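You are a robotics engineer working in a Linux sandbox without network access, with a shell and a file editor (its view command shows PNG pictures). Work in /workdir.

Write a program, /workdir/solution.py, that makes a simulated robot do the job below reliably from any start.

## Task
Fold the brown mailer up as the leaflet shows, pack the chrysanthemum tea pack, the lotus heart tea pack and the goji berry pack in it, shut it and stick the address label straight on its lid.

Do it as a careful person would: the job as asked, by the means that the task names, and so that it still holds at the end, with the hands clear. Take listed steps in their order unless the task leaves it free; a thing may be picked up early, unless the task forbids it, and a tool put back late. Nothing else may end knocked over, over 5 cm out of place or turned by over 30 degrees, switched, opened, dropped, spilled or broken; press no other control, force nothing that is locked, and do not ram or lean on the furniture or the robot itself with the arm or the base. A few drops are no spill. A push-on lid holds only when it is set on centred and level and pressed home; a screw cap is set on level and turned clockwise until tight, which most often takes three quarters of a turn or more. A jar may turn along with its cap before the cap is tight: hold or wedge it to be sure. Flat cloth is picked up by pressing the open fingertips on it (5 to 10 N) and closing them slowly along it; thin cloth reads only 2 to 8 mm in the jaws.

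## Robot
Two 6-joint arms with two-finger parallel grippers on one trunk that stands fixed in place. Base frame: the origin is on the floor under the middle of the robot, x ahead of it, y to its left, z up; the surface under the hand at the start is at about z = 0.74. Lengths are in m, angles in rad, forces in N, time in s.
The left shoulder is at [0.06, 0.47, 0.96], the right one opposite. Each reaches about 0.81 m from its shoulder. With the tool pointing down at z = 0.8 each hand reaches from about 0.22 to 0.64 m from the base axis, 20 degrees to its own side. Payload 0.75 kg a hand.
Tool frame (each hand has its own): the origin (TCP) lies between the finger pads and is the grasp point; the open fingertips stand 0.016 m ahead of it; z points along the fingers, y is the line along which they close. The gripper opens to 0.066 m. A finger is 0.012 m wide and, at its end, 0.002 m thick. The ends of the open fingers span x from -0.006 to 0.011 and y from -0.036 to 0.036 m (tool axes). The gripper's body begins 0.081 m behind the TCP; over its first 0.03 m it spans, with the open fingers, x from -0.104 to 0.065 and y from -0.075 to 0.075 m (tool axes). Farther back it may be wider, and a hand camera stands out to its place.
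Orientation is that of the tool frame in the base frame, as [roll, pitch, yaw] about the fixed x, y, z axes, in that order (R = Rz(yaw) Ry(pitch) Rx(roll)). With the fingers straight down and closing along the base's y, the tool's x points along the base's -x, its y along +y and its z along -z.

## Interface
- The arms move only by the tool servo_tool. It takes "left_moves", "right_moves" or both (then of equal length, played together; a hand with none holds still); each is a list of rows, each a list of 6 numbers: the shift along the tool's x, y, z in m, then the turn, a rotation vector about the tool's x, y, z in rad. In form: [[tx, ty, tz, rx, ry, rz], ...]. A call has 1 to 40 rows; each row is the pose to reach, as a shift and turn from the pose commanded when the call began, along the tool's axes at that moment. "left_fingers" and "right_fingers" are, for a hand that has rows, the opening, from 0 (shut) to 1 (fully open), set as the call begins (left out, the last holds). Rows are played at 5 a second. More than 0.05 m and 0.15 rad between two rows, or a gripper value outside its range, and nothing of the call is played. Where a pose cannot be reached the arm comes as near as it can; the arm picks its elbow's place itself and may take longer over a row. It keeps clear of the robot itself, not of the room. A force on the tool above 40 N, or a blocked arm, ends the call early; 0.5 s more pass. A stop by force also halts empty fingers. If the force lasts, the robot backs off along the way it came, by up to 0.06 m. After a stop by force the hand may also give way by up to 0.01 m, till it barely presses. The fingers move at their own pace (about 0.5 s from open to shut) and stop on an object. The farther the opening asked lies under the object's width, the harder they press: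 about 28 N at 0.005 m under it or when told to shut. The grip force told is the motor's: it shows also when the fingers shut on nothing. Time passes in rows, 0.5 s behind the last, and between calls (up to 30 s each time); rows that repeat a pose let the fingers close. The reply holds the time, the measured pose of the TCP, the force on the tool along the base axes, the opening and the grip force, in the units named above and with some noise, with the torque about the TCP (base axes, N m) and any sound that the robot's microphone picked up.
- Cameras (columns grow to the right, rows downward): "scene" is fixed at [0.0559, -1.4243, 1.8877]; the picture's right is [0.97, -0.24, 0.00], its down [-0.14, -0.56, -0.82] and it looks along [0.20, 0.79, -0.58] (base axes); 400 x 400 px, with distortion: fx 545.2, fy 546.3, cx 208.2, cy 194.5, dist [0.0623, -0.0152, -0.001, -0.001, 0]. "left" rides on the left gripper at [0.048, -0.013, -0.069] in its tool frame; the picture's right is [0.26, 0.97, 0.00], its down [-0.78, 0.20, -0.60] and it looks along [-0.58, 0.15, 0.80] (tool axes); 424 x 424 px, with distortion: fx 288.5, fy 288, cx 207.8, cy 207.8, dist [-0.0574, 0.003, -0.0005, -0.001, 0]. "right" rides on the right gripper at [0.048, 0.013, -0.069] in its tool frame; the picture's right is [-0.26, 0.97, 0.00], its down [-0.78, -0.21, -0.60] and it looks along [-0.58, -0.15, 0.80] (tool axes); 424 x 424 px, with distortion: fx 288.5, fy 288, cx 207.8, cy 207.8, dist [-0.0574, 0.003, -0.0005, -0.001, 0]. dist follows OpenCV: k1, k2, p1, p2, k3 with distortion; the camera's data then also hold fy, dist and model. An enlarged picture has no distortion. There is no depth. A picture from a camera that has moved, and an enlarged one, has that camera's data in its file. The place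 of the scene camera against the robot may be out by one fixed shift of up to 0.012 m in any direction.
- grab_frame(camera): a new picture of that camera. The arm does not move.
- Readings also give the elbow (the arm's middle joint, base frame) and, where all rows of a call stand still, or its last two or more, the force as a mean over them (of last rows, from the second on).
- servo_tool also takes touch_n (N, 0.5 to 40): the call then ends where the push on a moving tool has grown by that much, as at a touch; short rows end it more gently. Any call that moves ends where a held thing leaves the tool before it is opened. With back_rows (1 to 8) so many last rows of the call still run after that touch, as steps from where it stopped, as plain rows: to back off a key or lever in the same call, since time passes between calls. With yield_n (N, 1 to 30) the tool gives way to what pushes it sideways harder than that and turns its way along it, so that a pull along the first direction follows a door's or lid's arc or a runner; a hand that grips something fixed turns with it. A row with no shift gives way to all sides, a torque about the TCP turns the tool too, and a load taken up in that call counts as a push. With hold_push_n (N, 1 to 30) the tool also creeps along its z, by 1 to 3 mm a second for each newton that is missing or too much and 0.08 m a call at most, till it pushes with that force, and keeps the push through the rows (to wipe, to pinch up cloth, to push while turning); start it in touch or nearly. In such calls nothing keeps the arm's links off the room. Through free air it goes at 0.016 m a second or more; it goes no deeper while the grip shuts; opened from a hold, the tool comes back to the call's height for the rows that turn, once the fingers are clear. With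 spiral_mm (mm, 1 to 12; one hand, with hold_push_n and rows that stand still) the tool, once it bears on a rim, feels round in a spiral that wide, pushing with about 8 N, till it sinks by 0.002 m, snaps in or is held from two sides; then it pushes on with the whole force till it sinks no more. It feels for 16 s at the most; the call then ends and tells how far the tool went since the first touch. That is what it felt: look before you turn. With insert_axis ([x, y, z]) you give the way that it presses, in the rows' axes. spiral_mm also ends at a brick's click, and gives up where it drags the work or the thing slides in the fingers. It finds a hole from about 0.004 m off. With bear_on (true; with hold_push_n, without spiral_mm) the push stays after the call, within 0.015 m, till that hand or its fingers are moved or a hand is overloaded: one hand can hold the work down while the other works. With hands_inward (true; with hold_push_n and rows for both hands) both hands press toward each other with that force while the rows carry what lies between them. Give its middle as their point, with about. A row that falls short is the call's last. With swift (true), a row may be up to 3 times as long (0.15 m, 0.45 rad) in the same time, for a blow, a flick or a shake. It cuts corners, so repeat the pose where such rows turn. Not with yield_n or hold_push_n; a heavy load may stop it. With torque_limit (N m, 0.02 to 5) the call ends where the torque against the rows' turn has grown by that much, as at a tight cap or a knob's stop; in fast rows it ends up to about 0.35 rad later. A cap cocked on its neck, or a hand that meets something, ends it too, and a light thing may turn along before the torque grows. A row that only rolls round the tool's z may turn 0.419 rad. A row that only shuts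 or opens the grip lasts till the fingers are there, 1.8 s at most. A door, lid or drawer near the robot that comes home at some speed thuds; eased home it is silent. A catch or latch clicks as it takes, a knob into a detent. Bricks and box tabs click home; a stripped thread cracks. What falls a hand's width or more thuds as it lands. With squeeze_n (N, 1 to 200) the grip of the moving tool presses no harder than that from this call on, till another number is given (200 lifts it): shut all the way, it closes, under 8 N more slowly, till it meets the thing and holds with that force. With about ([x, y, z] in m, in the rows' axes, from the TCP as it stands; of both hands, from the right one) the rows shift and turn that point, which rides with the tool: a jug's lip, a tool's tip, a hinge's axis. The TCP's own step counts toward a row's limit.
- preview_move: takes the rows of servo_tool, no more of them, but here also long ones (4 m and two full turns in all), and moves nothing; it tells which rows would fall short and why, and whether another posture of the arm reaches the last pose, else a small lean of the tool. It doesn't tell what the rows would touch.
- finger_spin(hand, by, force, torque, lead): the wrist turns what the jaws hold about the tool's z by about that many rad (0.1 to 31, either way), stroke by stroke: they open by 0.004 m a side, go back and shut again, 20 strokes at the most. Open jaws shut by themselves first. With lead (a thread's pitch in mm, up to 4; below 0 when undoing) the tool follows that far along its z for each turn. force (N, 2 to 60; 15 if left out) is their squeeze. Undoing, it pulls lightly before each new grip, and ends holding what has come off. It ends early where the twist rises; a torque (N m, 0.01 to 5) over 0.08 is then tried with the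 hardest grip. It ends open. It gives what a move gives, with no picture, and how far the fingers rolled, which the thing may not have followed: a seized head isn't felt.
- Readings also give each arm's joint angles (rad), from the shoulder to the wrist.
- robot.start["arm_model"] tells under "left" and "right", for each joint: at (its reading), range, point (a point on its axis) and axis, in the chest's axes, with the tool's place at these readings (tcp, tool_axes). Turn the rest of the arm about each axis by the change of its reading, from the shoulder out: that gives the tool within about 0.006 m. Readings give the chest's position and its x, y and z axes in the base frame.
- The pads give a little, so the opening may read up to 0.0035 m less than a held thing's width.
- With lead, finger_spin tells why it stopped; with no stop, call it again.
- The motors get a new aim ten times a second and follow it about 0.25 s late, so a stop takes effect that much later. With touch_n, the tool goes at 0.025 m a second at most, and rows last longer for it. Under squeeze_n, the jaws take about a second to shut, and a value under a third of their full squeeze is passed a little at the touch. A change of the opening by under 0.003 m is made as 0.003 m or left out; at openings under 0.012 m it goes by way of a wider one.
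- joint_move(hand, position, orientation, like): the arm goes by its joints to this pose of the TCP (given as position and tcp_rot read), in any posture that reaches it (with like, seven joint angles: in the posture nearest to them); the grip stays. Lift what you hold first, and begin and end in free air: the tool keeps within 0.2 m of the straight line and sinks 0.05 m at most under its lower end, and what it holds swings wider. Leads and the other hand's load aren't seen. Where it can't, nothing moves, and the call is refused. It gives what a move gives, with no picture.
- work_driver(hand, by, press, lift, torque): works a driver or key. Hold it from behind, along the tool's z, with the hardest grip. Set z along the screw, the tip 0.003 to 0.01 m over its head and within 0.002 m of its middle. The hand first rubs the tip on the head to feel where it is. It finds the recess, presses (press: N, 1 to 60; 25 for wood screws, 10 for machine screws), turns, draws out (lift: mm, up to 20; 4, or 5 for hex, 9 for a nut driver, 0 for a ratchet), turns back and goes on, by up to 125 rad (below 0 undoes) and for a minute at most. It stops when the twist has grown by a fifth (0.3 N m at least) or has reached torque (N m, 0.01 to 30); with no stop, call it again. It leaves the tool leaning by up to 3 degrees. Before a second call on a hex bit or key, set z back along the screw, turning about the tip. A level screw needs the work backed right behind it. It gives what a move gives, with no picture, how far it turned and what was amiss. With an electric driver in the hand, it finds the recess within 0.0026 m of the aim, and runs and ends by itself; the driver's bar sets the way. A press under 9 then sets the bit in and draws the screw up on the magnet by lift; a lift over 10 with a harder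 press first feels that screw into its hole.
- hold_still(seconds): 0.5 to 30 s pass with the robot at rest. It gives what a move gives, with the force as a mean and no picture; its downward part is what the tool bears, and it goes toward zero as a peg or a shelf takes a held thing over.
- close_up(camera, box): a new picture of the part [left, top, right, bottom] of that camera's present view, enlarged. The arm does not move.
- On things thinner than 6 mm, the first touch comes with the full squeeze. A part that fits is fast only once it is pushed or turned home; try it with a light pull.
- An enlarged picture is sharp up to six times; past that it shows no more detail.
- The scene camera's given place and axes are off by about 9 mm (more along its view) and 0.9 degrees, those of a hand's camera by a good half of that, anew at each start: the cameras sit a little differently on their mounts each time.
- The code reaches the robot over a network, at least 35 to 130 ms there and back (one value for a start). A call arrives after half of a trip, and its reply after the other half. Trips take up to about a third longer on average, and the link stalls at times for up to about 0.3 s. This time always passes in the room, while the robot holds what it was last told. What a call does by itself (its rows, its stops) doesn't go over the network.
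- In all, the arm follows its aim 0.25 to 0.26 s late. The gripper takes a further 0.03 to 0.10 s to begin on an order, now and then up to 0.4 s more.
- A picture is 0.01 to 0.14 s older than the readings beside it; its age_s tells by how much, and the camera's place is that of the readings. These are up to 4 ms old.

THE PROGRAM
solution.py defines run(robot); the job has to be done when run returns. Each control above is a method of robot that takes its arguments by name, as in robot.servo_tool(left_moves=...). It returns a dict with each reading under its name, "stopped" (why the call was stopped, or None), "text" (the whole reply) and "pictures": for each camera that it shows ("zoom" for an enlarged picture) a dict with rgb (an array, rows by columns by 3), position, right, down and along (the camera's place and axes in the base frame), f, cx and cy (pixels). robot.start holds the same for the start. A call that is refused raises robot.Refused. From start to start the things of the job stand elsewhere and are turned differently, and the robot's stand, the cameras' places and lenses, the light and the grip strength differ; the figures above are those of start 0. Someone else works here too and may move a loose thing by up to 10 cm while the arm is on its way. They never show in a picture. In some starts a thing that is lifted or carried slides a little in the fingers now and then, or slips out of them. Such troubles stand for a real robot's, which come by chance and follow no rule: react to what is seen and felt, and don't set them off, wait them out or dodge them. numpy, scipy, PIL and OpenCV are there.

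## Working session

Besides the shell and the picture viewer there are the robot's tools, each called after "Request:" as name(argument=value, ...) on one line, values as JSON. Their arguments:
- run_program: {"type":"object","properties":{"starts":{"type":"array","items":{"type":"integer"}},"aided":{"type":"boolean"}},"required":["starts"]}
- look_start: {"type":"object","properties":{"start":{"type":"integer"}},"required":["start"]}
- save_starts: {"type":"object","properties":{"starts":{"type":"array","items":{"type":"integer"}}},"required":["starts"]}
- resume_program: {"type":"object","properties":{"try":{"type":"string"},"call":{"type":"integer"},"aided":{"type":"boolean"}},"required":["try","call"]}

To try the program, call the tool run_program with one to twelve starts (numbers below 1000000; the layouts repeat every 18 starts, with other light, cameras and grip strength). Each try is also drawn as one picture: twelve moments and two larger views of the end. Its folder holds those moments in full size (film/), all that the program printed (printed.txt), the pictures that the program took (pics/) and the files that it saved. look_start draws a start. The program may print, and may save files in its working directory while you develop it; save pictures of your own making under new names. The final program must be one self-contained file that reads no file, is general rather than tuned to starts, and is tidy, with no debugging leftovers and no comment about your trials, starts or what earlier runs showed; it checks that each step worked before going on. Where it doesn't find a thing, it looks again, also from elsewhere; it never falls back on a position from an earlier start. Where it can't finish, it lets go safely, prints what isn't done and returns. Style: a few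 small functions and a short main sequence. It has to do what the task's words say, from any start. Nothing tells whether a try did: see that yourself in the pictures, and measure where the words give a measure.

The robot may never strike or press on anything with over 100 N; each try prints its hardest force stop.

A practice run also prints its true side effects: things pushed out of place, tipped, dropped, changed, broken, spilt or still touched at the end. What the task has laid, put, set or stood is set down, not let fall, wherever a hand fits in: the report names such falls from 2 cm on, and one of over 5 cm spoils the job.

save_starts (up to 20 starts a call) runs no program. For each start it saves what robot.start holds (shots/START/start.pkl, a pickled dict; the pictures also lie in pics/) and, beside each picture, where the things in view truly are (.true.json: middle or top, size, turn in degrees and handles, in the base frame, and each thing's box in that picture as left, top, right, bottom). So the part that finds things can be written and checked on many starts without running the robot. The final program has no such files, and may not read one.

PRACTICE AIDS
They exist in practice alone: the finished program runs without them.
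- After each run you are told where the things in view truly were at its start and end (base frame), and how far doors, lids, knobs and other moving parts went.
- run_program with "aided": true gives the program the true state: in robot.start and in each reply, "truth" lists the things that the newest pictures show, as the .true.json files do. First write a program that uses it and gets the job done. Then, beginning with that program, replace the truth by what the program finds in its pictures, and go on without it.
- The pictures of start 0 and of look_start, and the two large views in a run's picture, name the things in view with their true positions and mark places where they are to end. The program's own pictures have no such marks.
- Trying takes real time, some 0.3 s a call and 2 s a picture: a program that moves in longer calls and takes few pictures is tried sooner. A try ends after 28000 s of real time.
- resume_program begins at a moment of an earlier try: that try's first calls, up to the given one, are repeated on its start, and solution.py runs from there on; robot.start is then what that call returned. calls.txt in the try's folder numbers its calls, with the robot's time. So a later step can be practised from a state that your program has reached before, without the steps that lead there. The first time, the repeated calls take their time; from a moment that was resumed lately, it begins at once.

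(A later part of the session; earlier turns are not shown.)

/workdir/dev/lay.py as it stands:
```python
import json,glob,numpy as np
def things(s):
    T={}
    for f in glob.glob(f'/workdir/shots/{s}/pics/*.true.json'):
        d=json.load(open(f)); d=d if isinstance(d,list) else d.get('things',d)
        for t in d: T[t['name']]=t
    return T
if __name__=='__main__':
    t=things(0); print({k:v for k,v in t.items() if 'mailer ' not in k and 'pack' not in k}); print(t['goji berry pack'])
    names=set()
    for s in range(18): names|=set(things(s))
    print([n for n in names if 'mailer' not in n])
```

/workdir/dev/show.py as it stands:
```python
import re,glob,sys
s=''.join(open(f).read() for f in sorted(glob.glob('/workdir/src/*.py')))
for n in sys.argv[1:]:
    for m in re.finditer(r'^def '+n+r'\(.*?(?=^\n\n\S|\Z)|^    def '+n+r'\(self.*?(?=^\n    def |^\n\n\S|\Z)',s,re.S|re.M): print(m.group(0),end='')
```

```bash
cd /workdir && cat src/c_track.py; python3 dev/show.py overfold_back | tail -12; cat dev/ed.py lg.sh
```

```text
# ---------------------------------------------------------------- pictures

def sample(picture, pixels):
    pixels = pixels.astype(np.float32)
    return cv2.remap(picture, pixels[..., 0], pixels[..., 1], cv2.INTER_LINEAR, borderMode=cv2.BORDER_CONSTANT)


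def blur(picture, sigma):
    return cv2.GaussianBlur(picture, (0, 0), sigma)


def hand_parts(opening):
    """Corners (m, tool frame) of convex pieces that make up a hand: the two fingers first."""
    def corners(*ranges):
        return np.array(list(itertools.product(*ranges))) / 1000

    half = opening / 2
    fingers = [np.vstack([corners((-2, 8), (k * half, k * (half + 2)), (15.5,)),
                          corners((-23, 19), (k * (half + 5), k * (half + 27)), (-42,))]) for k in (1, -1)]
    return fingers + [corners((-28, 25), (-75, 75), (-111, -60)), corners((-40, 35), (-38, 38), (-215, -111)),
                      corners((-104, -28), (-24, 24), (-135, -85)), corners((25, 66), (-28, 28), (-95, -66))]


class View:
    """A hand camera's picture without distortion, the camera's pose, and where the hands don't hide the scene."""

    def __init__(self, arm):
        shot = arm.rig.call('grab_frame', camera=arm.name)['pictures'][arm.name]
        self.arm, self.joints = arm, arm.joints()
        self.camera = arm.actual() @ arm.mount
        self.lens = np.array([[shot['f'], 0, shot['cx']], [0, shot.get('fy', shot['f']), shot['cy']], [0, 0, 1]])
        self.rgb = cv2.undistort(shot['rgb'], self.lens, np.array(shot.get('dist', [0.] * 5))).astype(np.float32)
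        self.layers = None
        clear = np.zeros(self.rgb.shape[:2], np.float32)
        clear[2:-2, 2:-2] = 1
        for hand, count in ((arm, 2), (arm.other, None)):
            for part in hand_parts(hand.opening())[:count]:
                pixels = self.project(apply(hand.actual(), part))
                if abs(pixels).max() < 5000:
                    cv2.fillConvexPoly(clear, cv2.convexHull(np.int32(pixels)), 0)
        self.clear = cv2.erode(clear, np.ones((5, 5)))

    def project(self, points):
        """Pixels of points in the base frame; those behind the camera come far outside the picture."""
        local = apply(inv(self.camera), points) @ self.lens.T
        return np.where(local[..., 2:] > 0.02, local[..., :2] / np.maximum(local[..., 2:], 0.02), -1e4)

    def balanced(self):
        """Red, green and blue with the camera's colour cast and gain taken out."""
        return np.moveaxis(np.minimum(blur(self.rgb, 0.6) / self.arm.grey, 255), 2, 0) * self.arm.gain

    def prepare(self):
        """Sets the layers: how brown a pixel is (grey 0, card 1), its log brightness, and whether it tells anything."""
        red, green, blue = self.balanced()
        brown = (red - blue) / ((blur(red, 2.5) + 12) * self.arm.brown)
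        self.layers = np.dstack([np.clip(brown, -0.2, 1.4), np.log(green + 15), self.clear]).astype(np.float32)
        return self

    def slopes(self, points, normals):
        """How far each point's picture moves along its normal (px) for a shift of the point (m, base axes)."""
        local = apply(inv(self.camera), points)
        scaled = normals * np.diag(self.lens)[:2] / local[:, 2:]
        return np.c_[scaled, -(scaled * local[:, :2]).sum(1) / local[:, 2]] @ self.camera[:3, :3].T

    def camera_slopes(self, points, slopes):
        """The same for a twist of the camera."""
        return -np.c_[slopes @ self.camera[:3, :3], np.cross(points - self.camera[:3, 3], slopes) @ self.camera[:3, :3]]


def learn_colours(arm, views):
    """Learns how the grey table and the brown card look to an arm's camera."""
    pixels = np.concatenate([view.rgb[view.clear > 0][::7] for view in views])
    pixels = pixels[(pixels.max(1) > 45) & (pixels.max(1) < 250)] + 5
    coolness = pixels[:, 2] / pixels[:, 0]
    card, grey = np.percentile(coolness, [8, 85])
    for _ in range(8):
        cool = coolness > (card + grey) / 2
        card, grey = np.median(coolness[~cool]), np.median(coolness[cool])
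    cast = np.median(pixels[cool] / pixels[cool, :1], axis=0)
    arm.grey, arm.brown, arm.gain = cast / cast.max(), 1 - card / grey, 190 / np.median(pixels[~cool, 0])


def seen_edges(view, frames, angles):
    """The mailer's edge points in view: panel, place, pixel, normal in the picture, and whether card lies behind."""
    eye = view.camera[:3, 3]
    backward = inv(frames)
    eyes = backward[:, :3, :3] @ eye + backward[:, :3, 3]
    sight = eyes[EDGE_PANEL] - EDGE_POINT
    inside_seen = sight[:, 2] > CARD / 2
    bent = np.array([0] + [abs(angles.get(name, 0)) for name in NAMES[1:]])[EDGE_CREASE] > 30
    keep = (EDGE_CREASE == 0) | (bent & ~inside_seen)
    local = EDGE_POINT + CARD * np.outer(inside_seen != ((sight * EDGE_OUT).sum(1) > 0), UP)
    panel, local, out = EDGE_PANEL[keep], local[keep], EDGE_OUT[keep]
    axes = frames[panel, :3, :3]
    points = np.einsum('nij,nj->ni', axes, local) + frames[panel, :3, 3]
    out, along = np.einsum('nij,nj->ni', axes, out), np.einsum('nij,nj->ni', axes, np.cross(out, UP))
    across = np.cross(along, points - eye)
    across *= np.sign((across * out).sum(1, keepdims=True)) / norm(across, axis=1, keepdims=True)
    pixels = view.project(points)
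    tangents = view.project(points + 0.001 * along) - pixels
    normals = tangents[:, ::-1] * [1, -1] / (norm(tangents, axis=1, keepdims=True) + 1e-9)
    normals *= np.sign(((view.project(points + 0.001 * across) - pixels) * normals).sum(1, keepdims=True))
    rays = (points + 0.003 * across - eye) @ backward[:, :3, :3].transpose(0, 2, 1)
    share = (CARD / 2 - eyes[:, 2:]) / (rays[..., 2] + 1e-12)
    hit = (panel_at(eyes[:, None] + share[..., None] * rays) == np.arange(len(NAMES))[:, None]) & (share > 0)
    depth = (CARD / 2 - backward[:, 2, :3] @ points.T - backward[:, 2, 3:]) * np.sign(eyes[:, 2:])
    backed, keep = hit.any(0), (pixels > 0).all(1) & (pixels < len(view.rgb)).all(1) & ~(hit & (depth > 0.0017)).any(0)
    points += axes[:, :, 2] * (backed * (CARD / 2 - local[:, 2]))[:, None]
    return panel[keep], points[keep], view.project(points[keep]), normals[keep], backed[keep]


def match_edges(view, base, angles, reach):
    """Looks up to reach px across each edge. Gives panels, places, normals, offsets, strengths and scores."""
    frames = base @ np.array(list(folded(angles).values()))
    panel, points, pixels, normals, backed = seen_edges(view, frames, angles)
    if not len(panel):
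        return panel, points, normals, np.zeros(0), np.zeros(0), np.zeros(0)
    offsets = np.arange(-np.ceil(reach) - 4, np.ceil(reach) + 4.1)
    brown, light, clear = np.moveaxis(sample(view.layers, pixels[:, None] + normals[:, None] * offsets[:, None]), 2, 0)
    within, beyond = brown[:, :-6], brown[:, 6:]
    drop = (brown[:, 2:-4] - brown[:, 4:-2]) * np.clip(2.2 - 3 * beyond, 0, 1) / 0.25
    step = abs(light[:, 2:-4] - light[:, 4:-2]) * np.clip(3 * beyond - 0.6, 0, 1) / 0.2
    response = np.maximum(np.where(backed[:, None], step, drop), 0) * np.clip(3 * within - 0.6, 0, 1) * clear[:, 3:-3]
    offsets = offsets[3:-3]
    rating = response / (response + 0.5) * np.exp(-0.5 * (offsets / reach) ** 2)
    rows, best = np.arange(len(panel)), rating[:, 1:-1].argmax(1) + 1
    before, peak, after = (response[rows, best + k] for k in (-1, 0, 1))
    found = offsets[best] + np.clip(0.5 * (before - after) / np.minimum(before - 2 * peak + after, -1e-3), -1, 1)
    middle = len(offsets) // 2
    telling = (clear[:, middle + 3] > 0.5) & (light[:, [middle, middle + 6]].max(1) > np.log(42))
    strength = rating[rows, best] * np.where(backed, 0.6, 1) * telling
    return panel, points, normals, found, strength, strength - np.where(backed, 0.2, 0.35) * telling


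def rate_fit(views, base, angles, reach):
    return np.concatenate([match_edges(view, base, angles, reach)[-1] for view in views])


def refine_fit(views, base, angles, spread, camera_spread, reaches):
    """Fits the mailer's place, its creases and the cameras' poses to the edges in the views.

    spread and camera_spread tell how far each may be off: x, y, yaw and the creases; a twist for each camera.
    Gives the place, the angles and the information matrix; the views' cameras are corrected in place.
    """
    spread = np.r_[spread, np.tile(camera_spread, len(views))]
    total, own = np.zeros(len(spread)), len(NAMES) + 2
    for reach in reaches:
        frames, slopes, offsets, strengths = folded(angles), [], [], []
        lines = [(base[:3, 3], UP)] + [(apply(base @ frames[name], point), (base @ frames[name])[:3, :3] @ axis)
                                       for name in NAMES[1:] for point, axis in [crease_line(name)]]
        centres, axes = np.array(lines).transpose(1, 0, 2)
        for i, view in enumerate(views):
            panel, points, normals, found, strength, _ = match_edges(view, base, angles, reach)
            shift, rows = view.slopes(points, normals), np.zeros((len(panel), len(spread)))
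            rows[:, :2] = shift[:, :2]
            rows[:, 2:own] = (np.cross(axes, points[:, None] - centres) * shift[:, None]).sum(2)
            rows[:, 3:own] *= CARRIES[panel]
            rows[:, own + 6 * i:own + 6 * i + 6] = view.camera_slopes(points, shift)
            slopes.append(rows), offsets.append(found), strengths.append(strength)
        slopes, offsets, strengths = np.vstack(slopes), np.concatenate(offsets), np.concatenate(strengths)
        change = np.zeros(len(spread))
        for width in (reach / 1.5, reach / 3, reach / 3):
            weights = strengths ** 2 / (1 + ((offsets - slopes @ change) / width) ** 2) ** 2
            information = slopes.T @ (slopes * weights[:, None]) + np.diag(spread ** -2.)
            change = np.linalg.solve(information, slopes.T @ (weights * offsets) - total / spread ** 2)
        total += change
        base = shifted(base, [*change[:2], 0]) @ pose(turn(UP, change[2]))
        angles = {name: angles.get(name, 0) + more for name, more in zip(NAMES[1:], degrees(change[3:own]))}
        for view, twist in zip(views, change[own:].reshape(-1, 6)):
            view.camera = view.camera @ from_twist(twist)
    return base, angles, information


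class Mailer:
    """What is known of the mailer: its place and the angles of its creases."""

    def __init__(self, rig, place):
        self.rig, self.place, self.angles = rig, place, dict.fromkeys(NAMES[1:], 0.)
        self.play = dict.fromkeys(NAMES[1:], 0.5)

    def __getitem__(self, name):
        return self.angles[name]

    def know(self, angles, play):
        """Takes these angles as given, and notes by how many degrees they may change from one look to the next."""
        self.angles.update(angles)
        self.play.update(dict.fromkeys(angles, play))

    def squared(self):
        return on_table(*self.place[:2, 3])

    def park(self, *arms):
        """Flies the hands, or both, to where they are clear of the mailer and their cameras see it."""
        goals = {arm: [arm.at(self.squared(), [-100, 170, 200], -0.2, 0.25, 135)] for arm in arms or self.rig.arms}
        self.rig.fly(goals, opening=FULL_OPENING, squeeze_n=200)

    def fly_in(self, arm, goal, opening):
        """Flies a hand to a pose by way of its parking place, where it has room to turn."""
        parked = arm.at(self.squared(), [-100, 170, 200], 0, 0, 0)
        arm.fly(shifted(goal, apply(parked, TIP) - apply(goal, TIP)), goal, opening=opening)

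    def views(self, arms, second):
        """Pictures from the parked hands, and if wanted from a second place beside the mailer."""
        views = []
        if second:
            self.rig.fly({arm: [arm.at(self.squared(), [5, 250, 160], 0, 0, 80)] for arm in arms})
            views += [View(arm).prepare() for arm in arms]
            self.park(*arms)
        return views + [View(arm).prepare() for arm in arms]

    def fit(self, views, places, guesses):
        """The best fit from all these places and guessed angles: how well it fits, the place and the angles."""
        starts = [(place, {**self.angles, **dict(zip(guesses, angles))})
                  for place in places for angles in itertools.product(*guesses.values())]
        starts.sort(key=lambda start: -rate_fit(views, *start, 6).sum())
        spread = np.r_[0.01, 0.01, 0.1, radians([8 if name in guesses else self.play[name] for name in NAMES[1:]])]
        fits = []
        for start in starts[:10]:
            own = [copy.copy(view) for view in views]
            place, angles, _ = refine_fit(own, *start, spread, [0.001] * 3 + [0.004] * 3, [9, 7, 5, 4, 3, 2, 2])
            scores = rate_fit(own, place, angles, 2)
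            fits.append((scores.sum(), scores.sum() / max(50, np.count_nonzero(scores)), place, angles))
        return max(fits, key=lambda fit: fit[0])[1:]

    def look(self, *arms, guesses={}):
        """Brings the place and the angles up to date. guesses holds likely angles for creases that were worked on."""
        arms = arms or self.rig.arms
        self.park(*arms)
        views = self.views(arms, bool(guesses))
        quality, place, angles = self.fit(views, [self.place], guesses)
        if quality < 0.12:
            views += self.views(arms, not guesses)
            steps = np.arange(-0.1, 0.11, 0.02)
            places = [self.place @ pose(turn(UP, yaw), [x, y, 0]) for x in steps for y in steps for yaw in steps * 5]
            likely = {name: [np.median(angles)] for name, angles in guesses.items()}
            quality, place, angles = self.fit(views, [self.fit(views, places, likely)[1]], guesses)
        if quality < 0.08:
            raise Trouble('the mailer is not to be made out')
        self.place, self.angles = place, angles
        return place

    def normal(angle):
        return (box.place @ folded({'back': angle})['back'])[:3, 2]

    keys = [(60, 150, 108, -14, 0.3, 0.55), (80, 150, 105, -8, 0.7, 0.55), (95, 150, 98, -2, 0.85, 0.55), (110, 130, 80, -1, 0.85, 0.5),
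            (125, 100, 55, -1, 0.7, 0.4), (136, 70, 30, -1, 0.5, 0.3), (top, 57, 20, -1, 0.3, 0.3)]
    arm.fly(arm.at(box.place, [80, 230, 230], 0, 0.55, -90), under_wing(-30, 14), opening=0)
    arm.go(under_wing(0, 18), under_wing(25, 22), under_wing(25, 10))
    arm.go(*[(behind(*key), normal(key[0]) * (500 if key[0] > 140 else 300) / key[1]) for key in keys if key[0] > box['back']], step=0.012)
    arm.crease(normal(top))
    arm.go(*[behind(*key) for key in ((140, 55, 20, -1, 0.3, 0.3), (125, 55, 50, -1, 0.7, 0.4), (100, 60, 80, -3, 0.85, 0.55),
                                      (80, 90, 150, -20, 0.7, 0.7), (80, 150, 220, -20, 0.5, 0.7))])
import re,glob
def _where(test):
    hit=[f for f in sorted(glob.glob('/workdir/src/*.py')) if test(open(f).read())]; assert len(hit)==1,hit; return hit[0]
def sub(a,b,every=False):
    try: f=_where(lambda s:a in s)
    except AssertionError as e: raise SystemExit(f'sub failed {e}: {a[:70]}')
    s=open(f).read(); assert every or s.count(a)==1,a; open(f,'w').write(s.replace(a,b))
def func(name,new):
    pat=r'^def '+name+r'\(.*?(?=^\n\n\S|\Z)'; f=_where(lambda s:re.search(pat,s,re.S|re.M)); s=open(f).read(); m=re.search(pat,s,re.S|re.M)
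    open(f,'w').write(s[:m.start()]+new.strip('\n')+'\n'+s[m.end():] if new else s[:m.start()]+s[m.end()+2:])
def meth(name,new):
    pat=r'^    def '+name+r'\(self.*?(?=^\n    def |^\n\n\S|\Z)'; f=_where(lambda s:re.search(pat,s,re.S|re.M)); s=open(f).read(); m=re.search(pat,s,re.S|re.M)
    open(f,'w').write(s[:m.start()]+new.strip('\n')+'\n'+s[m.end():])
#!/bin/bash
# lg.sh RUN [from-pattern] : compact logs; plain looks are dropped unless odd
for d in /workdir/runs/$1_start*; do echo "== ${d##*start}"; python3 - $d/log.txt "$2" <<'P'
import sys,re
L=open(sys.argv[1]).read().splitlines(); on=not sys.argv[2]; out=''
for l in L:
    if sys.argv[2] and re.search(sys.argv[2],l): on=True
    if not on and not l.startswith('!!'): continue
    if re.match(r'\w+ @',l) or l.startswith('cal '): continue
    m=re.match(r'  #(\d+) q(\S+) mv\[(.*?)\] err(?:\[(.*?)\])? (.*) F(\d+)(.*)',l)
    if m:
        n,q,mv,er,a,F,c=m.groups(); big=lambda s,k:s and max(abs(int(x)) for x in s.split())>k
        t=(f' q{q}' if float(q)<.2 else '')+(f' mv[{mv}]' if big(mv,9) else '')+(f' err[{er}]' if big(er,3) else '')+(' '+a if a else '')+(f' F{F}' if int(F)>33 else '')+c
        if t: out+=f' #{n}{t};'
    elif l.startswith('  '): out+=l[1:]
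    else: out+='\n'+re.sub(r' t\d+$','',l).replace(' the ',' ').replace(' (the readings are from after stop); commanded pose is now measured one','')[:200]
print(out.strip().replace('-0','0'))
P
done
```

```bash
cd /workdir && cat src/d_find.py; ./lg.sh 068 | cut -c1-420
```

```text
# ---------------------------------------------------------------- finding things

PACKS = {'chrysanthemum': lambda red, green, blue: np.minimum(red, green) - blue,
         'lotus heart': lambda red, green, blue: 1.3 * (green - np.maximum(red, blue)),
         'goji berry': lambda red, green, blue: red - np.maximum(green, blue)}
PACK_HEIGHT, BOARD_HEIGHT, FEEDER_HEIGHT = 17, 8, 75


def grid(half, cell):
    """u and v (mm) over a square round the origin."""
    steps = np.arange(-int(half / cell), int(half / cell) + 1) * cell
    return np.meshgrid(steps, steps)


def find_pattern(views, layer, pattern, frame, reach, yaws, cell):
    """Finds a flat thing in the plane of a frame, up to reach mm from its origin and turned by one of the yaws.

    layer gives a picture for each view. pattern is the thing's half size and a function of u and v that is above 0
    where that picture is to be bright and below 0 where dark. Gives the thing's frame and the contrast found.
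    """
    size, weights = pattern
    u, v = grid(reach + size, cell)
    points = apply(frame, np.dstack([u, v, 0 * u]) / 1000)
    total, count = np.zeros(u.shape, np.float32), np.zeros(u.shape, np.float32)
    for view in views:
        pixels = view.project(points)
        clear = sample(view.clear, pixels)
        total, count = total + clear * sample(np.float32(layer(view)), pixels), count + clear
    seen = np.minimum(count, 1)
    plan = total / np.maximum(count, 1)
    u, v = grid(size, cell)
    best = (-1, frame)
    for yaw in yaws:
        axes = turn(UP, radians(yaw))
        template = np.float32(weights(axes[0, 0] * u + axes[1, 0] * v, axes[0, 1] * u + axes[1, 1] * v))
        contrast = 0
        for sign in (1, -1):
            part = np.maximum(sign * template, 0) / np.maximum(sign * template, 0).sum()
            share = cv2.matchTemplate(seen, part, cv2.TM_CCORR)
            contrast = contrast + sign * cv2.matchTemplate(plan, part, cv2.TM_CCORR) / np.maximum(share, 0.05)
        contrast = contrast * np.clip(share / 0.6, 0, 1)
        _, peak, _, corner = cv2.minMaxLoc(contrast)
        if peak > best[0]:
            shift = (np.array(corner) - (len(contrast) - 1) / 2) * cell / 1000
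            best = (peak, frame @ pose(axes, [*shift, 0]))
    return best[1], best[0]


def oblong(u, v, half_u, half_v):
    """1 inside an oblong round the origin and 0 outside, with a soft border."""
    return np.clip(0.5 + np.minimum(half_u - abs(u), half_v - abs(v)) / 2, 0, 1)


def blank_pattern(u, v):
    card = np.float32(panel_at(np.dstack([u, v]) / 1000) >= 0)
    return 2 * card - cv2.dilate(card, np.ones((15, 15)))


def pack_pattern(u, v):
    return 2 * oblong(u, v, 45, 22.5) - oblong(u, v, 50, 27.5) - 2 * oblong(u, v, 38, 16.5) + oblong(u, v, 33, 11.5)


def feeder_pattern(u, v):
    return (2 * oblong(u, v, 42.5, 30) - oblong(u - 30, v, 55, 45)) * (u > -9)


def label_pattern(u, v):
    return 2 * oblong(u, v, 42.5, 30) - oblong(u, v, 48.5, 36) - oblong(u, v, 37.5, 25)


def search(views, layer, pattern, frame, reach, swing):
    """find_pattern, coarsely over the whole reach and swing, then finely."""
    rough, _ = find_pattern(views, layer, pattern, frame, reach, np.arange(-swing, swing + 1, 6), 3)
    return find_pattern(views, layer, pattern, rough, 6, np.arange(-6, 6.1, 0.5), 1)


def find_pack(views, name, frame, reach):
    """The frame on the top of a pack that lies in the plane of the frame, or None."""
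    def layer(view):
        colours = view.balanced()
        return np.clip(PACKS[name](*colours) / (colours.max(0) + 15), 0, 1)

    top, contrast = search(views, layer, (58, pack_pattern), frame, reach, 90)
    return top if contrast > 0.17 else None


def find_label(views, frame, reach):
    """The frame of the label on its feeder, with u away from its free end, or None."""
    def layer(view):
        return np.log(view.rgb.min(2) + 20)

    label, contrast = search(views, layer, (98, feeder_pattern), frame, reach, 180)
    return label if contrast > 0.5 else None


# ---------------------------------------------------------------- calibration

CALIBRATION_POSES = [((300, 140, 280), -150, 68, 180), ((340, 170, 170), -140, 45, 180), ((380, 170, 170), -160, 45, 90),
                     ((290, 290, 150), -90, 48, 120), ((350, 130, 190), -80, 80, 150), ((330, 150, 180), 10, 52, 30)]


def fit_mount(arm, views):
    """The camera's pose on the hand, from the outline of the open fingers, and its information matrix."""
    view, shares, lines = copy.copy(views[0]), np.linspace(0.12, 0.9, 10)[:, None], []
    picture = blur(np.mean([view.rgb.mean(2) for view in views], 0).astype(np.float32), 0.7)
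    for k in (1, -1):
        y = k * arm.opening() / 2000
        for start, way in (([0.008, y + k * 0.002], [0.00693, k * 0.01547, -0.035]), ([0.008, y], [-0.0098, 0, 0]),
                           ([-0.0018, y], [-0.01456, k * 0.00404, -0.04])):
            lines.append((np.r_[start, TIP[2]] + shares * way, np.array([0.003, y + k * 0.003, 0])))
    points, twist = np.vstack([line for line, _ in lines]), np.zeros(6)
    prior = np.diag(np.array([0.005] * 3 + [0.012] * 3) ** -2.)
    for reach in (45, 30, 20, 12, 6, 4, 3):
        view.camera, normals = arm.mount @ from_twist(twist), []
        for line, middle in lines:
            ends = view.project(line[[0, -1]])
            normal = unit((ends[1] - ends[0])[::-1] * [1, -1])
            normals += [normal * np.sign(normal @ (ends[0] - view.project(middle)))] * len(line)
        pixels, normals, offsets = view.project(points), np.array(normals), np.arange(-reach, reach + 0.1, 0.25)
        profile = sample(picture, pixels[:, None] + normals[:, None] * offsets[:, None])
        rise = (profile[:, 8:] - profile[:, :-8]) * (profile[:, :-8] < 90)
        found, usable = offsets[4:-4][rise.argmax(1)], (rise.max(1) > 15) & (pixels > 3).all(1) & (pixels < len(picture) - 4).all(1)
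        slopes, change = view.camera_slopes(points, view.slopes(points, normals)), np.zeros(6)
        for _ in range(5):
            weights = usable / (1 + ((found - slopes @ change) * 5 / reach) ** 2) / (1 + reach / 5) ** 2
            information = slopes.T @ (slopes * weights[:, None])
            change = np.linalg.solve(information + prior, slopes.T @ (weights * found) - prior @ twist)
        twist += change
    return arm.mount @ from_twist(twist), information


def fit_camera(view, blank):
    """The camera's pose against the flat blank and its information matrix, or None if the outline doesn't fit."""
    steps, trials = np.arange(-0.12, 0.121, 0.03), []
    for twist in itertools.product([0], [0], [0], steps, steps, steps[2::2][:3]):
        trials.append(copy.copy(view))
        trials[-1].camera = view.camera @ from_twist(np.array(twist))
    trials.sort(key=lambda trial: -rate_fit([trial], blank, {}, 9).sum())
    fits = []
    for trial in trials[:4]:
        information = refine_fit([trial], blank, {}, np.full(len(NAMES) + 2, 1e-6), [0.012] * 3 + [0.06] * 3,
                                 [14, 12, 10, 8, 6, 4, 3, 2, 2])[2]
        fits.append((rate_fit([trial], blank, {}, 1.5), inv(blank) @ trial.camera, information[-6:, -6:]))
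    scores, camera, information = max(fits, key=lambda fit: fit[0].sum())
    return (camera, information) if (scores > 0).sum() > max(45, 2 * (scores < 0).sum()) else None


def solve_calibration(arms, views, mounts, blank):
    """Sets each arm's joint offsets and camera mount so that all views agree on the blank, and gives its place."""
    fits = [(view, *fit) for view in views for fit in [fit_camera(view, blank)] if fit]
    if any(sum(view.arm is arm for view, _, _ in fits) < 2 for arm in arms):
        return None

    def unpack(x):
        own = dict(zip(arms, x[3:].reshape(2, 12)))
        return blank @ pose(turn(UP, x[2]), [*x[:2], 0]), {arm: (own[arm][:6], arm.mount @ from_twist(own[arm][6:])) for arm in arms}

    def errors(x):
        place, own = unpack(x)
        cameras = [inv(camera) @ inv(place) @ view.arm.forward(view.joints + own[view.arm][0]) @ own[view.arm][1]
                   for view, camera, _ in fits]
        return np.array([to_twist(error) for error in cameras + [inv(mounts[arm][0]) @ own[arm][1] for arm in arms]])

    weights = np.array([inv(0.15 * inv(information) + np.diag([2e-7] * 3 + [2e-6] * 3)) for _, _, information in fits]
                       + [mounts[arm][1] for arm in arms])
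    prior = np.diag(np.r_[0.05, 0.05, 0.2, np.tile([15, 5, 8, 25, 40, 20, 5, 5, 5, 12, 12, 12], 2) / 1000] ** -2.)
    x = np.zeros(27)
    for iteration in range(7):
        error = errors(x)
        slopes = np.stack([errors(x + 1e-5 * step) - error for step in np.eye(27)], 2) / 1e-5
        misfit = np.einsum('ni,nij,nj->n', error, weights, error) * (iteration > 1)
        weighted = slopes.transpose(0, 2, 1) @ weights / (1 + misfit / 15)[:, None, None]
        x -= np.linalg.solve(prior + (weighted @ slopes).sum(0), prior @ x + np.einsum('nki,ni->k', weighted, error))
    place, own = unpack(x)
    for arm in arms:
        arm.offsets, arm.mount = own[arm]
    return place


def calibrate(rig):
    """Looks at the blank from several poses, finds it, and learns from it where the hands and cameras truly are."""
    views = []
    for lift in (0, 40):
        for place, azimuth, dip, across in CALIBRATION_POSES:
            rig.fly({arm: [tool_at(on_table(0, 0), np.multiply(place, [1, arm.side, 1]) + lift * UP,
                                   heading(arm.side * azimuth, dip), heading(arm.side * across), np.zeros(3))]
                     for arm in rig.arms}, opening=FULL_OPENING)
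            rig.wait(0.5)
            views += [View(arm) for arm in rig.arms]
        mounts = {}
        for arm in rig.arms:
            own = [view for view in views if view.arm is arm]
            learn_colours(arm, own)
            mounts[arm] = fit_mount(arm, [view.prepare() for view in own])
        blank, contrast = find_pattern(views, lambda view: np.clip(view.layers[..., 0], 0, 1) * (view.rgb[..., 0] > 45),
                                       (345, blank_pattern), on_table(0.33, 0), 250, range(-180, 180, 3), 5)
        place = solve_calibration(rig.arms, views, mounts, blank) if contrast > 0.2 else None
        if place is not None:
            return Mailer(rig, place)
    raise Trouble('the flat mailer was not found')
== 1
packs [2 2 -179] [2 1 180] [3 0 179] label [-3 -2 -1]
.lift lid @44 #63 mv[13 4 -5]; #182 back=0/0; #195 back=0/0; #210 back=-1/0; #225 back=0/0; #240 back=0/0; #254 back=2/3; #269 back=0/1; #284 back=39/39;
.lift front wall @287 #308 front=53/52;
.fold front wall @309 #326 front=84/84;
.fold back wall @329 #361 back=80 lid=-1 RFE=5/-7;
.fold left front ear @362 #369 RFE=5/-7; #384 LFE=89/90 RFE=5/-7;
.fold left back ear @385 #401 back=64/62 LBE=86/86 RFE=5/-7;
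.lift left side @402 #415 back=64/62 LO=46/46 RFE=5/-7;
.set back wall upright @416 #427 back=81/79 RFE=5/-7; #438 back=81/79 RFE=6/-7; #449 back=81/79 RFE=6/-7;
!! #453 Stopped: could not set back wall upright. Not done: fold mailer, pack teas, shut lid, stick label on.
end t 762.2 calls 453
== 11
packs [-1 -3 0] [-2 -3 0] [-3 -4 0] label [2 1 0]
.lift lid @44 #183 back=0/0; #198 back=0/0; #213 back=0/0; #225 back=0/0; #238 back=0/0; #251 back=0/0; #266 back=0/0; #279 back=0/0; #293 back=10/11; #307 back=43/43;
.lift front wall @310 #331 front=53/52;
.fold front wall @332 #349 front=85/85;
.fold back wall @352 #383 back=85 lid=-1;
.fold left front ear @384 #407 LFE=89/90;
.fold left back ear @408 #424 back=68/67 LBE=84/84;
.lift left side @425 #438 back=69/67 LO=46/46;
.set back wall upright @439 #450 back=86/84; #461 back=86/84; #472 back=86/84;
!! #476 Stopped: could not set back wall upright. Not done: fold mailer, pack teas, shut lid, stick label on.
end t 808.4 calls 476
== 15
packs [2 2 0] [2 1 0] [2 1 -1] label [-2 -1 -1]
.lift lid @44 #169 back=0/0; #182 back=17/17; #195 back=44/44;
.lift front wall @198 #219 front=52/52;
.fold front wall @220 #237 front=86/86;
.fold back wall @240 #270 back=84 lid=-1;
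.fold left front ear @271 #294 LFE=89/90;
.fold left back ear @295 #311 back=68/66 LBE=84/85;
.lift left side @312 #325 back=68/67 LO=46;
.set back wall upright @326 #337 back=86/84; #348 back=86/84; #359 back=86/84;
!! #363 Stopped: could not set back wall upright. Not done: fold mailer, pack teas, shut lid, stick label on.
end t 582.3 calls 363
== 5
packs [2 1 180] [2 1 179] [3 -1 179] label [0 -1 0]
.lift lid @44
!! #68 lift lid: a pose was out of reach #77 back=0/0; #190 back=0/0; #202 back=2/2; #217 back=44/43;
.lift front wall @220 #240 front=53/53;
.fold front wall @241 #258 front=86/85;
.fold back wall @261 #292 back=86 lid=-1;
.fold left front ear @293 #315 LFE=88/89;
.fold left back ear @316 #334 back=69/67 LBE=85/85;
.lift left side @335 #348 back=69/68 LO=46;
.set back wall upright @349 #360 back=87/86;
.roll left side in @361 #382 LO=88;
.press left side home @383
.fold right front ear @396 #418 RFE=89/90;
.fold right back ear @419 #435 back=89/89 RBE=93;
.lift right side @436 #449 back=89/89 RO=45;
.roll right side in @450 #471 RO=88;
.press right side home @472
.fold left wing @485 #505 LW=90;
.fold right wing @508 #527 RW=86; #539 RW=92;
.pack chrysanthemum pack @547
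.pack lotus heart pack @574
!! #585 pack lotus heart pack: stopped in row 6 (left hand): held thing left tool; commanded pose is now measured one packs [-1 0 179]
.pack goji berry pack @634
.fold tuck flap @659 #678 tuck=55/54;
.shut lid @679 #701 q0.18 mv[-100 23 5] lid=11/12 tuck=55/53 F35 cpu29; #708 q0.16;
!! #716 shut lid: stopped in row 10 (left hand): force on tool passed its limit at 52 N #729 q0.17 err[-6 -2 0] lid=28 tuck=52/49;
!! #747 shut lid: stopped in row 18 (left hand): force on tool passed its limit at 50 N #760 q0.19 mv[0 15 1] err[-7 -2 0] lid=33/30 tuck=61/62;
!! #762 Stopped: could not shut lid. Not done: shut lid, stick label on.
end t 1323.5 calls 762
== 6
packs [1 0 0] [2 -2 180] [2 -2 0] label [-1 0 1]
.lift lid @44 #158 back=0/0; #172 back=9/11; #184 back=46/43;
.lift front wall @187 #208 front=53/53;
.fold front wall @209 #226 front=83/82;
.fold back wall @229 #275 back=83 lid=-1;
.draw mailer into place @276
!! #283 draw mailer into place: a pose was out of reach
.fold left front ear @299 #314 LFE=90/90;
.fold left back ear @315 #331 back=66/64 LBE=86/86;
.lift left side @332 #345 back=67/64 LO=46/46;
.set back wall upright @346 #357 back=85/82; #368 back=84/82; #379 back=84/82;
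!! #383 Stopped: could not set back wall upright. Not done: fold mailer, pack teas, shut lid, stick label on.
end t 633.0 calls 383
== 9
packs [-3 0 180] [-3 -1 180] [-2 -2 -179] label [-2 1 -1]
.lift lid @44 #168 back=0/0; #181 back=10/10; #194 back=44/43;
.lift front wall @197 #218 front=52/52;
.fold front wall @219 #236 front=85/84;
.fold back wall @239 #285 back=85 lid=-1;
.draw mailer into place @286
.fold left front ear @297 #312 LFE=89/90;
.fold left back ear @313 #329 back=67/65 LBE=85/85;
.lift left side @330 #343 back=67/66 LO=46;
.set back wall upright @344 #355 back=86/84; #366 back=86/84; #377 back=86/84;
!! #381 Stopped: could not set back wall upright. Not done: fold mailer, pack teas, shut lid, stick label on.
end t 600.9 calls 381
```

```bash
cd /workdir && awk '$1>=56 && $1<=72' runs/068_start5/trace.txt | cut -c1-200; echo; awk '$1>=276 && $1<=296' runs/068_start6/trace.txt | cut -c1-200; ls runs/068_start6 | head -30; grep -n "^28[0-4]" runs/068_start6/calls.txt | cut -c1-400
```

```text
56 slide<achieve l[ 35 151 3] F[-6 4 8] w0 r[ 34 -151 3] F[-8 -2 14] w0 box[-2 1 -0]
57 slide<achieve l[ 36 151 3] F[-4 2 10] w0 r[ 36 -151 3] F[-10 -3 14] w0 box[-1 1 1]
58 slide<achieve l[ 36 151 3] F[-4 2 8] w0 r[ 36 -151 3] F[-8 -1 13] w0 box[-1 1 1]
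59 slide<achieve l[ 35 150 110] F[-1 1 -3] w0 r[ 35 -153 109] F[-1 0 -2] w0 box[1 -0 1]
60 park<look l[-100 169 200] F[ 1 -4 1] w66 r[ -98 -170 198] F[1 5 1] w66 box[1 -0 1]
63 fly_in<hold_down l[-57 17 110] F[-3 3 1] w0 box[-0 0 0]
64 touch_down<hold_down l[-46 16 16] F[-2 5 2] w0 box[-0 0 0]
65 touch_down<hold_down l[-45 14 6] F[-4 7 9] w0 box[1 -1 0]
66 bear<touch_down l[-44 14 6] F[-1 2 16] w0 box[1 -2 0]
67 bear<touch_down l[-44 14 6] F[-2 3 16] w0 box[1 -2 0]
69 back_off<achieve l[-45 13 6] F[-2 2 6] w10 box[3 -2 0]
70 back_off<achieve l[-44 48 44] F[ 2 -4 -4] w10 box[2 2 -1]
71 rise<back_off l[-42 50 133] F[ 0 1 -3] w10 box[2 2 -1]
72 back_off<achieve r[-102 -169 198] F[2 3 0] w66 box[2 2 -1]

277 fly_in<clamp r[-71 -42 109] F[-2 -6 0] w44 box[-1 -1 0] back=81
278 clamp<carry r[-59 -41 35] F[-2 -6 2] w44 box[-1 -1 0]
279 grip<take_card r[-57 -40 34] F[-2 -3 2] w2 box[1 -1 0] front=90 back=79
280 clamp<carry r[-56 -39 34] F[ 0 -4 6] w2 box[2 -1 0]
281 bear<clamp r[-56 -39 34] F[-3 -7 11] w2 box[2 -1 0]
282 bear<clamp r[-56 -39 34] F[ 0 -3 12] w2 box[2 -1 0]
284 back_off<achieve l[-98 168 199] F[ 2 -2 -2] w66 box[2 -1 0]
285 back_off<achieve r[-57 -41 30] F[-1 -2 0] w12 box[2 -1 0] front=84
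286 back_off<achieve r[-57 -67 75] F[ 3 6 -3] w12 box[4 -3 2] front=82
287 rise<back_off r[-58 -70 137] F[ 0 -1 -4] w12 box[4 -3 2]
288 fly_in<clamp r[-72 -41 109] F[-2 -5 1] w44 box[4 -3 2]
289 clamp<carry r[-59 -41 35] F[-2 -4 2] w44 box[4 -3 2]
290 grip<take_card r[-57 -39 35] F[-1 -4 2] w2 box[1 -3 1] front=90
291 clamp<carry r[-57 -39 35] F[-1 -4 6] w2 box[1 -3 1]
292 bear<clamp r[-56 -39 35] F[ 0 -2 12] w2 box[1 -3 1]
293 bear<clamp r[-56 -39 35] F[-2 -3 12] w2 box[1 -3 1]
294 park<look l[-101 168 200] F[ 3 -5 0] w66 box[1 -3 1]
296 carry<achieve r[-42 -35 35] F[-3 -7 15] w2 box[16 2 1]
calls.txt
exp.txt
film
film.png
find_label_0040.pkl
find_label_0043.pkl
find_pack_0033.pkl
log.txt
look_0047.pkl
look_0064.pkl
look_0071.pkl
look_0112.pkl
look_0152.pkl
look_0158.pkl
look_0172.pkl
look_0184.pkl
look_0208.pkl
look_0226.pkl
look_0232.pkl
look_0247.pkl
look_0255.pkl
look_0275.pkl
look_0295.pkl
look_0298.pkl
look_0314.pkl
look_0331.pkl
look_0345.pkl
look_0357.pkl
look_0368.pkl
look_0379.pkl
280:280 442.1 s servo_tool
281:281 443.2 s servo_tool
282:282 444.0 s servo_tool
283:283 444.9 s joint_move
284:284 445.9 s servo_tool
```

```bash
cd /workdir && grep -rhoi ".\{0,260\}out of reach.\{0,300\}" runs/0[0-6]*/log.txt runs/0[0-6]*/printed.txt 2>/dev/null | grep -v "^!!" | cut -c1-600 | sort | uniq | head -8; cat dev/clr.py | head -70
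```

```text
"""clearance helper: gaps(arm, M, opening, place, angles)"""
exec(open('/workdir/dev/dry.py').read().split("if __name__")[0])
FINE={n:np.c_[np.argwhere(PANEL_MAP[::2,::2]==i)[:,::-1]*2-320,np.full((PANEL_MAP[::2,::2]==i).sum(),1.5)]/1000 for i,n in enumerate(NAMES)}
def sh(n): return ''.join(w[0] for w in n.split()).upper() if ' ' in n else n
def gaps(a,M,w,B,angles,lim=10,other=None,skip=()):
    F=folded(angles); out=[]; W,E=body(a.side,w); W=apply(M,W)
    for n in NAMES:
        if n in skip: continue
        Q=apply(inv(M)@B@F[n],FINE[n]); d=np.array([(Q@e[:,:3].T+e[:,3]).max(1).min() for e in E])*1000-1.5
        if d.min()<lim: out.append(f"{'f+ f- rail body wrist D405 cam'.split()[d.argmin()]}-{sh(n)}:{d.min():.0f}")
    p=(np.maximum(W[:,0]-.16,W[:,2]-.833)+.015*(body(a.side,w)[0][:,0]<-.041)).min()*1000-12
    if p<lim: out.append(f'plat:{p:.0f}')
    far=norm(W-apply(M,TIP),axis=1)>.06
    if W[far,2].min()<.755: out.append(f'table:{W[far,2].min()*1000-740:.0f}')
    if other:
        o,Mo,wo=other; Wo=apply(inv(Mo),W); d=min((Wo@e[:,:3].T+e[:,3]).max(1).min() for e in body(o.side,wo)[1])*1000
        if d<lim+10: out.append(f'hands:{d:.0f}')
    try:
        q=a.inverse(M); r=(0.604-norm(a.chain(q)[2]-a.shoulder))*1000
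        if r<20: out.append(f'reach:{r:.0f}')
        if a.room(q)<.12 or q[4]<.25: out.append(f'q{q.round(1)}')
    except Trouble: out.append('OUT')
    return ' '.join(out)
g=Dry(3); g.arms=L,R=Arm(g,'left',1),Arm(g,'right',-1); L.other,R.other=R,L
```

```bash
cd /workdir && grep -rlI "reach" runs/*/ 2>/dev/null | head -20; grep -rhoI ".\{0,200\}reach.\{0,250\}" runs/04[4-6]*/ runs/05*/ 2>/dev/null | grep -v "left the tool" | cut -c1-450 | sort | uniq | head -8; cat dev/dry.py
```

```text
runs/003_start4/printed.txt
runs/008_start3/solution.py
runs/009_start3/solution.py
runs/010_start21/solution.py
runs/010_start3/solution.py
runs/010_start39/solution.py
runs/011_start3/solution.py
runs/012_start21/log.txt
runs/012_start21/solution.py
runs/012_start3/solution.py
runs/012_start39/log.txt
runs/012_start39/solution.py
runs/013_start21/solution.py
runs/013_start3/solution.py
runs/013_start39/solution.py
runs/014_start3/solution.py
runs/015_start3/log.txt
runs/015_start3/solution.py
runs/016_start3/solution.py
runs/017_start3/solution.py
                        if d<6 and n not in('sing','roll','reach'): worst[h[0]+'.'+n]=min(worst.get(h[0]+'.'+n,99),round(d))
                if q is None or not okq(q-s.off[h],0.0): raise Unreachable(f'{h} {M[:3,3]} {q}')
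                s.say('SHORT',[l for l in r['text'].split('\n') if 'out of reach' in l]); [s.sync(h) for h in paths]
            if 'out of reach' in r['text'] and not r['stopped']:
            if not okq(qb,0.0): raise Unreachable(f'{h} {G} {qb}')
    if not okq(qb,0.0): raise Unreachable(f'{h} {G} {qb}')
    if q is None or not okq(q-s.off[h],0.0): raise Unreachable(f'{h} {M[:3,3]} {q}')
<run_path>.Unreachable: left [0.37 0.05 0.96] [ 0.7   0.36  2.05  2.16  0.86 -3.12]
"""dry run: perfect arms, nominal outcomes; reports reach and clearance per step and layout"""
exec(open('/workdir/dev/off.py').read())
from lay import things
import inspect,collections
from scipy.spatial import ConvexHull
def layout(n):
    t=things(n); m=t['brown mailer']; l=t.get('address label',{'centre':[.33,-.235,0],'yaw':-95})
    P={k:shifted(on_table(*t[j]['centre'][:2],t[j]['yaw']),[0,0,.025]) for k in PACKS for j in t if j.startswith(k)}
    return on_table(*m['centre'][:2],m['yaw']+90),P,shifted(on_table(*l['centre'][:2],l['yaw']+90),[0,0,.075])
def surf(Vx,step=.012):
    out=[Vx]
    for a,b,c in Vx[ConvexHull(Vx).simplices]:
        n=int(max(norm(a-b),norm(a-c),norm(b-c))/step)+1; i,j=np.mgrid[:n+1,:n+1]; k=i+j<=n; out.append(a+np.outer(i[k]/n,b-a)+np.outer(j[k]/n,c-a))
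    return np.unique(np.vstack(out).round(4),axis=0)
bx=lambda *r:np.array(list(itertools.product(*r)))/1000
_P={}
def body(side,w):
    w=round(w/6)*3
    if (side,w) not in _P:
        P=[np.vstack([bx([-2,8],[s*w,s*(w+2)],[15.5]),bx([-27,22],[s*(w+7),s*(w+33)],[-55]),bx([-27,22],[s*(w+7),s*(w+35)],[-81])]) for s in (1,-1)]+[bx([-28,25],[-75,75],[-111,-81]),bx([-40,35],[-38,38],[-165,-111]),bx([-30,30],[-30,30],[-215,-165]),bx([-104,-28],[-24,24],[-135,-85]),bx([42,66],[-side*15-12,-side*15+12],[-95,-66])]
        _P[side,w]=np.vstack([surf(p) for p in P]),[np.unique(ConvexHull(p).equations.round(5),axis=0) for p in P]
    return _P[side,w]
def boxd(F,W,c,h): return (abs(apply(inv(F),W)-np.array(c)/1000)-np.array(h)/1000).max(1).min()*1000
def feed(L,W): return min(boxd(L,W,[44.5,0,-37.5],[55,60,37.5]),boxd(L,W,[-14,0,-9],[4.5,42,3]))
GRID={n:np.c_[np.argwhere(PANEL_MAP[::4,::4]==i)[:,::-1]*4-320,np.full((PANEL_MAP[::4,::4]==i).sum(),1.5)]/1000 for i,n in enumerate(NAMES)}
OWN=[n for n in NAMES for _ in GRID[n]]
SKIP={'go','fly','play','grip','rise','bear','touch_down','crease','trim','call','note','<lambda>','<dictcomp>','<listcomp>','action','achieve','fly_in'}
class Dry:
    def __init__(s,n): s.B,s.packs,s.label=layout(n); s.worst={}; s.clicks=0; s.box=None; s.w={'left':66,'right':66}; s.reply={}; s.rows=0
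    go,fly=Rig.go,Rig.fly
    def call(s,*a,**k): pass
    def wait(s,t): s.rows+=5*t
    def note(s,what,d,lim):
        if d<lim:
            f=[x.function+(':%d'%x.lineno)*('BOX' in what and 0) for x in inspect.stack(0)[1:14] if x.function not in SKIP|{'look','creases_within','hold'}]; k=(f[0]+('<'+f[1] if f[0] in('park','hold_down','views','look','leave') else ''),what); s.worst[k]=min(s.worst.get(k,99),round(d))
    def play(s,paths,opening=None,**k):
        flying=inspect.stack(0)[1].function=='fly'; s.clicks=2
        if flying and s.box: Fm=folded(s.box.angles); C=np.vstack([apply(s.box.place@Fm[n],GRID[n]) for n in NAMES])
        for i in range(max(map(len,paths.values()))):
            s.rows+=1
            for a,p in paths.items():
                q,a.push=p[min(i,len(p)-1)]
                if not flying: s.note(a.name[0]+'.jump',(0.45-abs(q-a.aim).max())*100,0)
                a.aim=q
                if opening is not None: s.w[a.name]=min(66,opening)
            for a in paths:
                M,el,wr=a.chain(a.aim); h=a.name[0]+'.'; W=apply(M,body(a.side,s.w[a.name])[0]); far=norm(W-apply(M,TIP),axis=1)>.045
                s.note(h+'reach',(0.604-norm(wr-a.shoulder))*1000,12); j=np.minimum(a.aim-JOINT_RANGE[0],JOINT_RANGE[1]-a.aim).argmin(); s.note(h+'joint%d'%j+'+-'[int(a.aim[j]<0)],a.room(a.aim)*100,7 if j<5 else 2)
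                s.note(h+'platform',(np.maximum(W[:,0]-.16,W[:,2]-.833)+.015*(body(a.side,s.w[a.name])[0][:,0]<-.041)).min()*1000-12,3); s.note(h+'table',W[far,2].min()*1000-740,8)
                s.note(h+'feeder',feed(s.label,W),8); s.note(h+'label',boxd(s.label,W[far],[0,0,0],[43,30,1]),8)
                s.note(h+'packs',min(boxd(P,W[far],[0,0,-8],[45,23,9]) for P in s.packs.values()),8)
                s.note(h+'easel',(s.B[0,3]+.32+(W[:,2]-.74)*.3-W[:,0])[abs(W[:,1])<.22].min(initial=1)*1000,8)
                o=a.other; Wo=apply(inv(o.goal()),W); Wo=Wo[norm(Wo-[0,0,-.1],axis=1)<.2]
                if len(Wo): s.note('hands',min((Wo@E[:,:3].T+E[:,3]).max(1).min() for E in body(o.side,s.w[o.name])[1])*1000,15)
                if flying and s.box:
                    Q=apply(inv(M),C); Q=Q[norm(Q-[0,0,-.1],axis=1)<.16]
                    if len(Q):
                        d=np.array([(Q@E[:,:3].T+E[:,3]).max(1) for E in body(a.side,s.w[a.name])[1]]); k_,j=np.unravel_index(d.argmin(),d.shape)
                        s.note(h+'BOX '+'f+ f- rail body wrist D405 cam'.split()[k_]+' '+OWN[norm(C-apply(M,Q[j]),axis=1).argmin()]+' %.1f'%(round(4*i/len(paths[a]))/4),d.min()*1000,8)
def _settle(s): s.aim=np.array([.6,.13,1.5,0,1.5,.6]); s.push=NO_PUSH; s.settled=True; s.way=np.zeros(6)
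Arm.settle=_settle; Arm.joints=lambda s:s.aim; Arm.trim=lambda s:0; Arm.learn=lambda s,g:0; Arm.crease=lambda s,*a:0; Arm.bear=lambda s,f:0; Arm.opening=lambda s:44; Arm.take_card=lambda s:s.grip(0)
_ck=Arm.checked
def _checked(s,q):
    s.rig.note(s.name[0]+'.rollclip',(3.0-abs(q[5]))*100,-5)
    try: return _ck(s,q)
    except Trouble: return q
Arm.checked=_checked
class View:
    def __init__(s,arm): pass
    def prepare(s): return s
OUT={'lift_lid':{'back':LID if 'LID' in dir() else 44,'lid':2},'front ear':86,'back ear':84,'outer':42,'inner':10,'wing':91,'tuck':55}
def creases_within(box,limits,*arms):
    box.look(*arms,guesses={'back':[0]})
    for n,(g,lo,hi) in limits.items():
        k=n.replace('left ','').replace('right ',''); box.angles[n]=90 if lo==80 else OUT[k] if k in OUT else {('back',36):42,('back',72):82,('back',40):70 if box['left top']<45 else 88,('back',87):88,('front',30):55,('front',70):82,('lid',86):91}.get((k,lo),2)
    return True
def _fit(s,views,places,guesses):
    if len(guesses)==3: s.angles.update(dict(zip(guesses,(90,92,87))))
    return 1,s.place,s.angles
Mailer.fit=_fit
_slide=slide
def dry(n):
    global find_pack,find_label,search
    g=Dry(n); g.arms=g.left,g.right=Arm(g,'left',1),Arm(g,'right',-1); g.left.other,g.right.other=g.right,g.left
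    find_pack=lambda v,name,f,r:g.packs[name] if r>100 and r!=110 else f; find_label=lambda *a:g.label; search=lambda v,l,p,f,*a:(f,1)
    box=g.box=Mailer(g,g.B); box.park(); g.worst={}
    def ach(box,what,action,check,tries=3):
        try: action(0)
        except Trouble as e: g.worst[what,str(e)]=-99
        check()
    globals()['achieve']=ach
    packs=survey_packs(g,PACKS); lane=free_lane(packs,survey_label(g)); fold_mailer(box,*lane); pack_teas(box,packs); shut(box); stick_label(box)
    return n,lane,box.place[:2,3],g.worst,g.rows
if __name__=='__main__':
    from multiprocessing import Pool
    R=Pool(2).map(dry,[int(a) for a in sys.argv[1:]] or range(18)); S=collections.defaultdict(dict)
    print(' '.join(f'{n}:[{l[0]*1000:.0f},{l[1]*1000:.0f}]{p[1]*1000:.0f}' for n,l,p,_,_ in R),'rows',R[0][4])
    for n,_,_,W,_ in R:
        for k,d in W.items(): S[k][n]=d
    for k,v in S.items(): print(k[0],k[1],f'ALL {min(v.values())}..{max(v.values())}' if len(v)>=len(R)-1>2 else ' '.join(f'{n}:{d}' for n,d in sorted(v.items(),key=lambda x:x[1])[:6])+(f' +{len(v)-6}' if len(v)>6 else ''))
```

```bash
cd /workdir && grep -hI "SHORT\|out of reach" runs/0*/log.txt runs/003_start4/printed.txt | grep -v '^!!' | cut -c1-500 | awk '!s[substr($0,1,60)]++' | head -12
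```

```text
(no output)
```

```bash
cd /workdir && grep -hI "reach" runs/0*/log.txt runs/0*/printed.txt | grep -v 'Unreachable\|^!!' | cut -c1-520 | awk '!s[substr($0,1,40)]++' | head -10
```

```text
pad84 0.28 every row is in reach
pad84 0.26 right hand would fall short: row 1 (row 1: the arm would meet the robot's body; short by 0.008 m and 0.035 rad; no clear posture reaches the last pose from here; it does with the tool turned by [-0.192, 0.192, -0.017] rad about the base axes)
pad84 0.25 right hand would fall short: row 1 (row 1: the arm would meet the robot's body; short by 0.016 m and 0.087 rad; no clear posture reaches the last pose from here; it does with the tool turned by [-0.192, 0.192, -0.017] rad about the base axes)
pad84 0.24 right hand would fall short: row 1 (row 1: the arm would meet the robot's body; short by 0.021 m and 0.105 rad; no clear posture reaches the last pose from here; it does with the tool turned by [0.0, 0.262, 0.0] rad about the base axes)
pad84 0.23 right hand would fall short: row 1 (row 1: the arm would meet the robot's body; short by 0.042 m and 0.227 rad; no clear posture reaches the last pose from here; it does with the tool turned by [0.0, 0.524, 0.0] rad about the base axes)
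pad84 0.22 right hand would fall short: row 1 (row 1: the arm would meet the robot's body; short by 0.054 m and 0.279 rad; no clear posture reaches the last pose from here; it does with the tool turned by [0.0, 0.524, 0.0] rad about the base axes)
pad84 0.21 right hand would fall short: row 1 (row 1: the arm would meet the robot's body; short by 0.063 m and 0.314 rad; no clear posture reaches the last pose from here)
pad84 0.2 right hand would fall short: row 1 (row 1: the arm would meet the robot's body; short by 0.073 m and 0.367 rad; no clear posture reaches the last pose from here)
pad84 0.19 right hand would fall short: row 1 (row 1: the arm would meet the robot's body; short by 0.081 m and 0.401 rad; no clear posture reaches the last pose from here)
pad84 0.18 right hand would fall short: row 1 (row 1: the arm would meet the robot's body; short by 0.09 m and 0.436 rad; no clear posture reaches the last pose from here)
```

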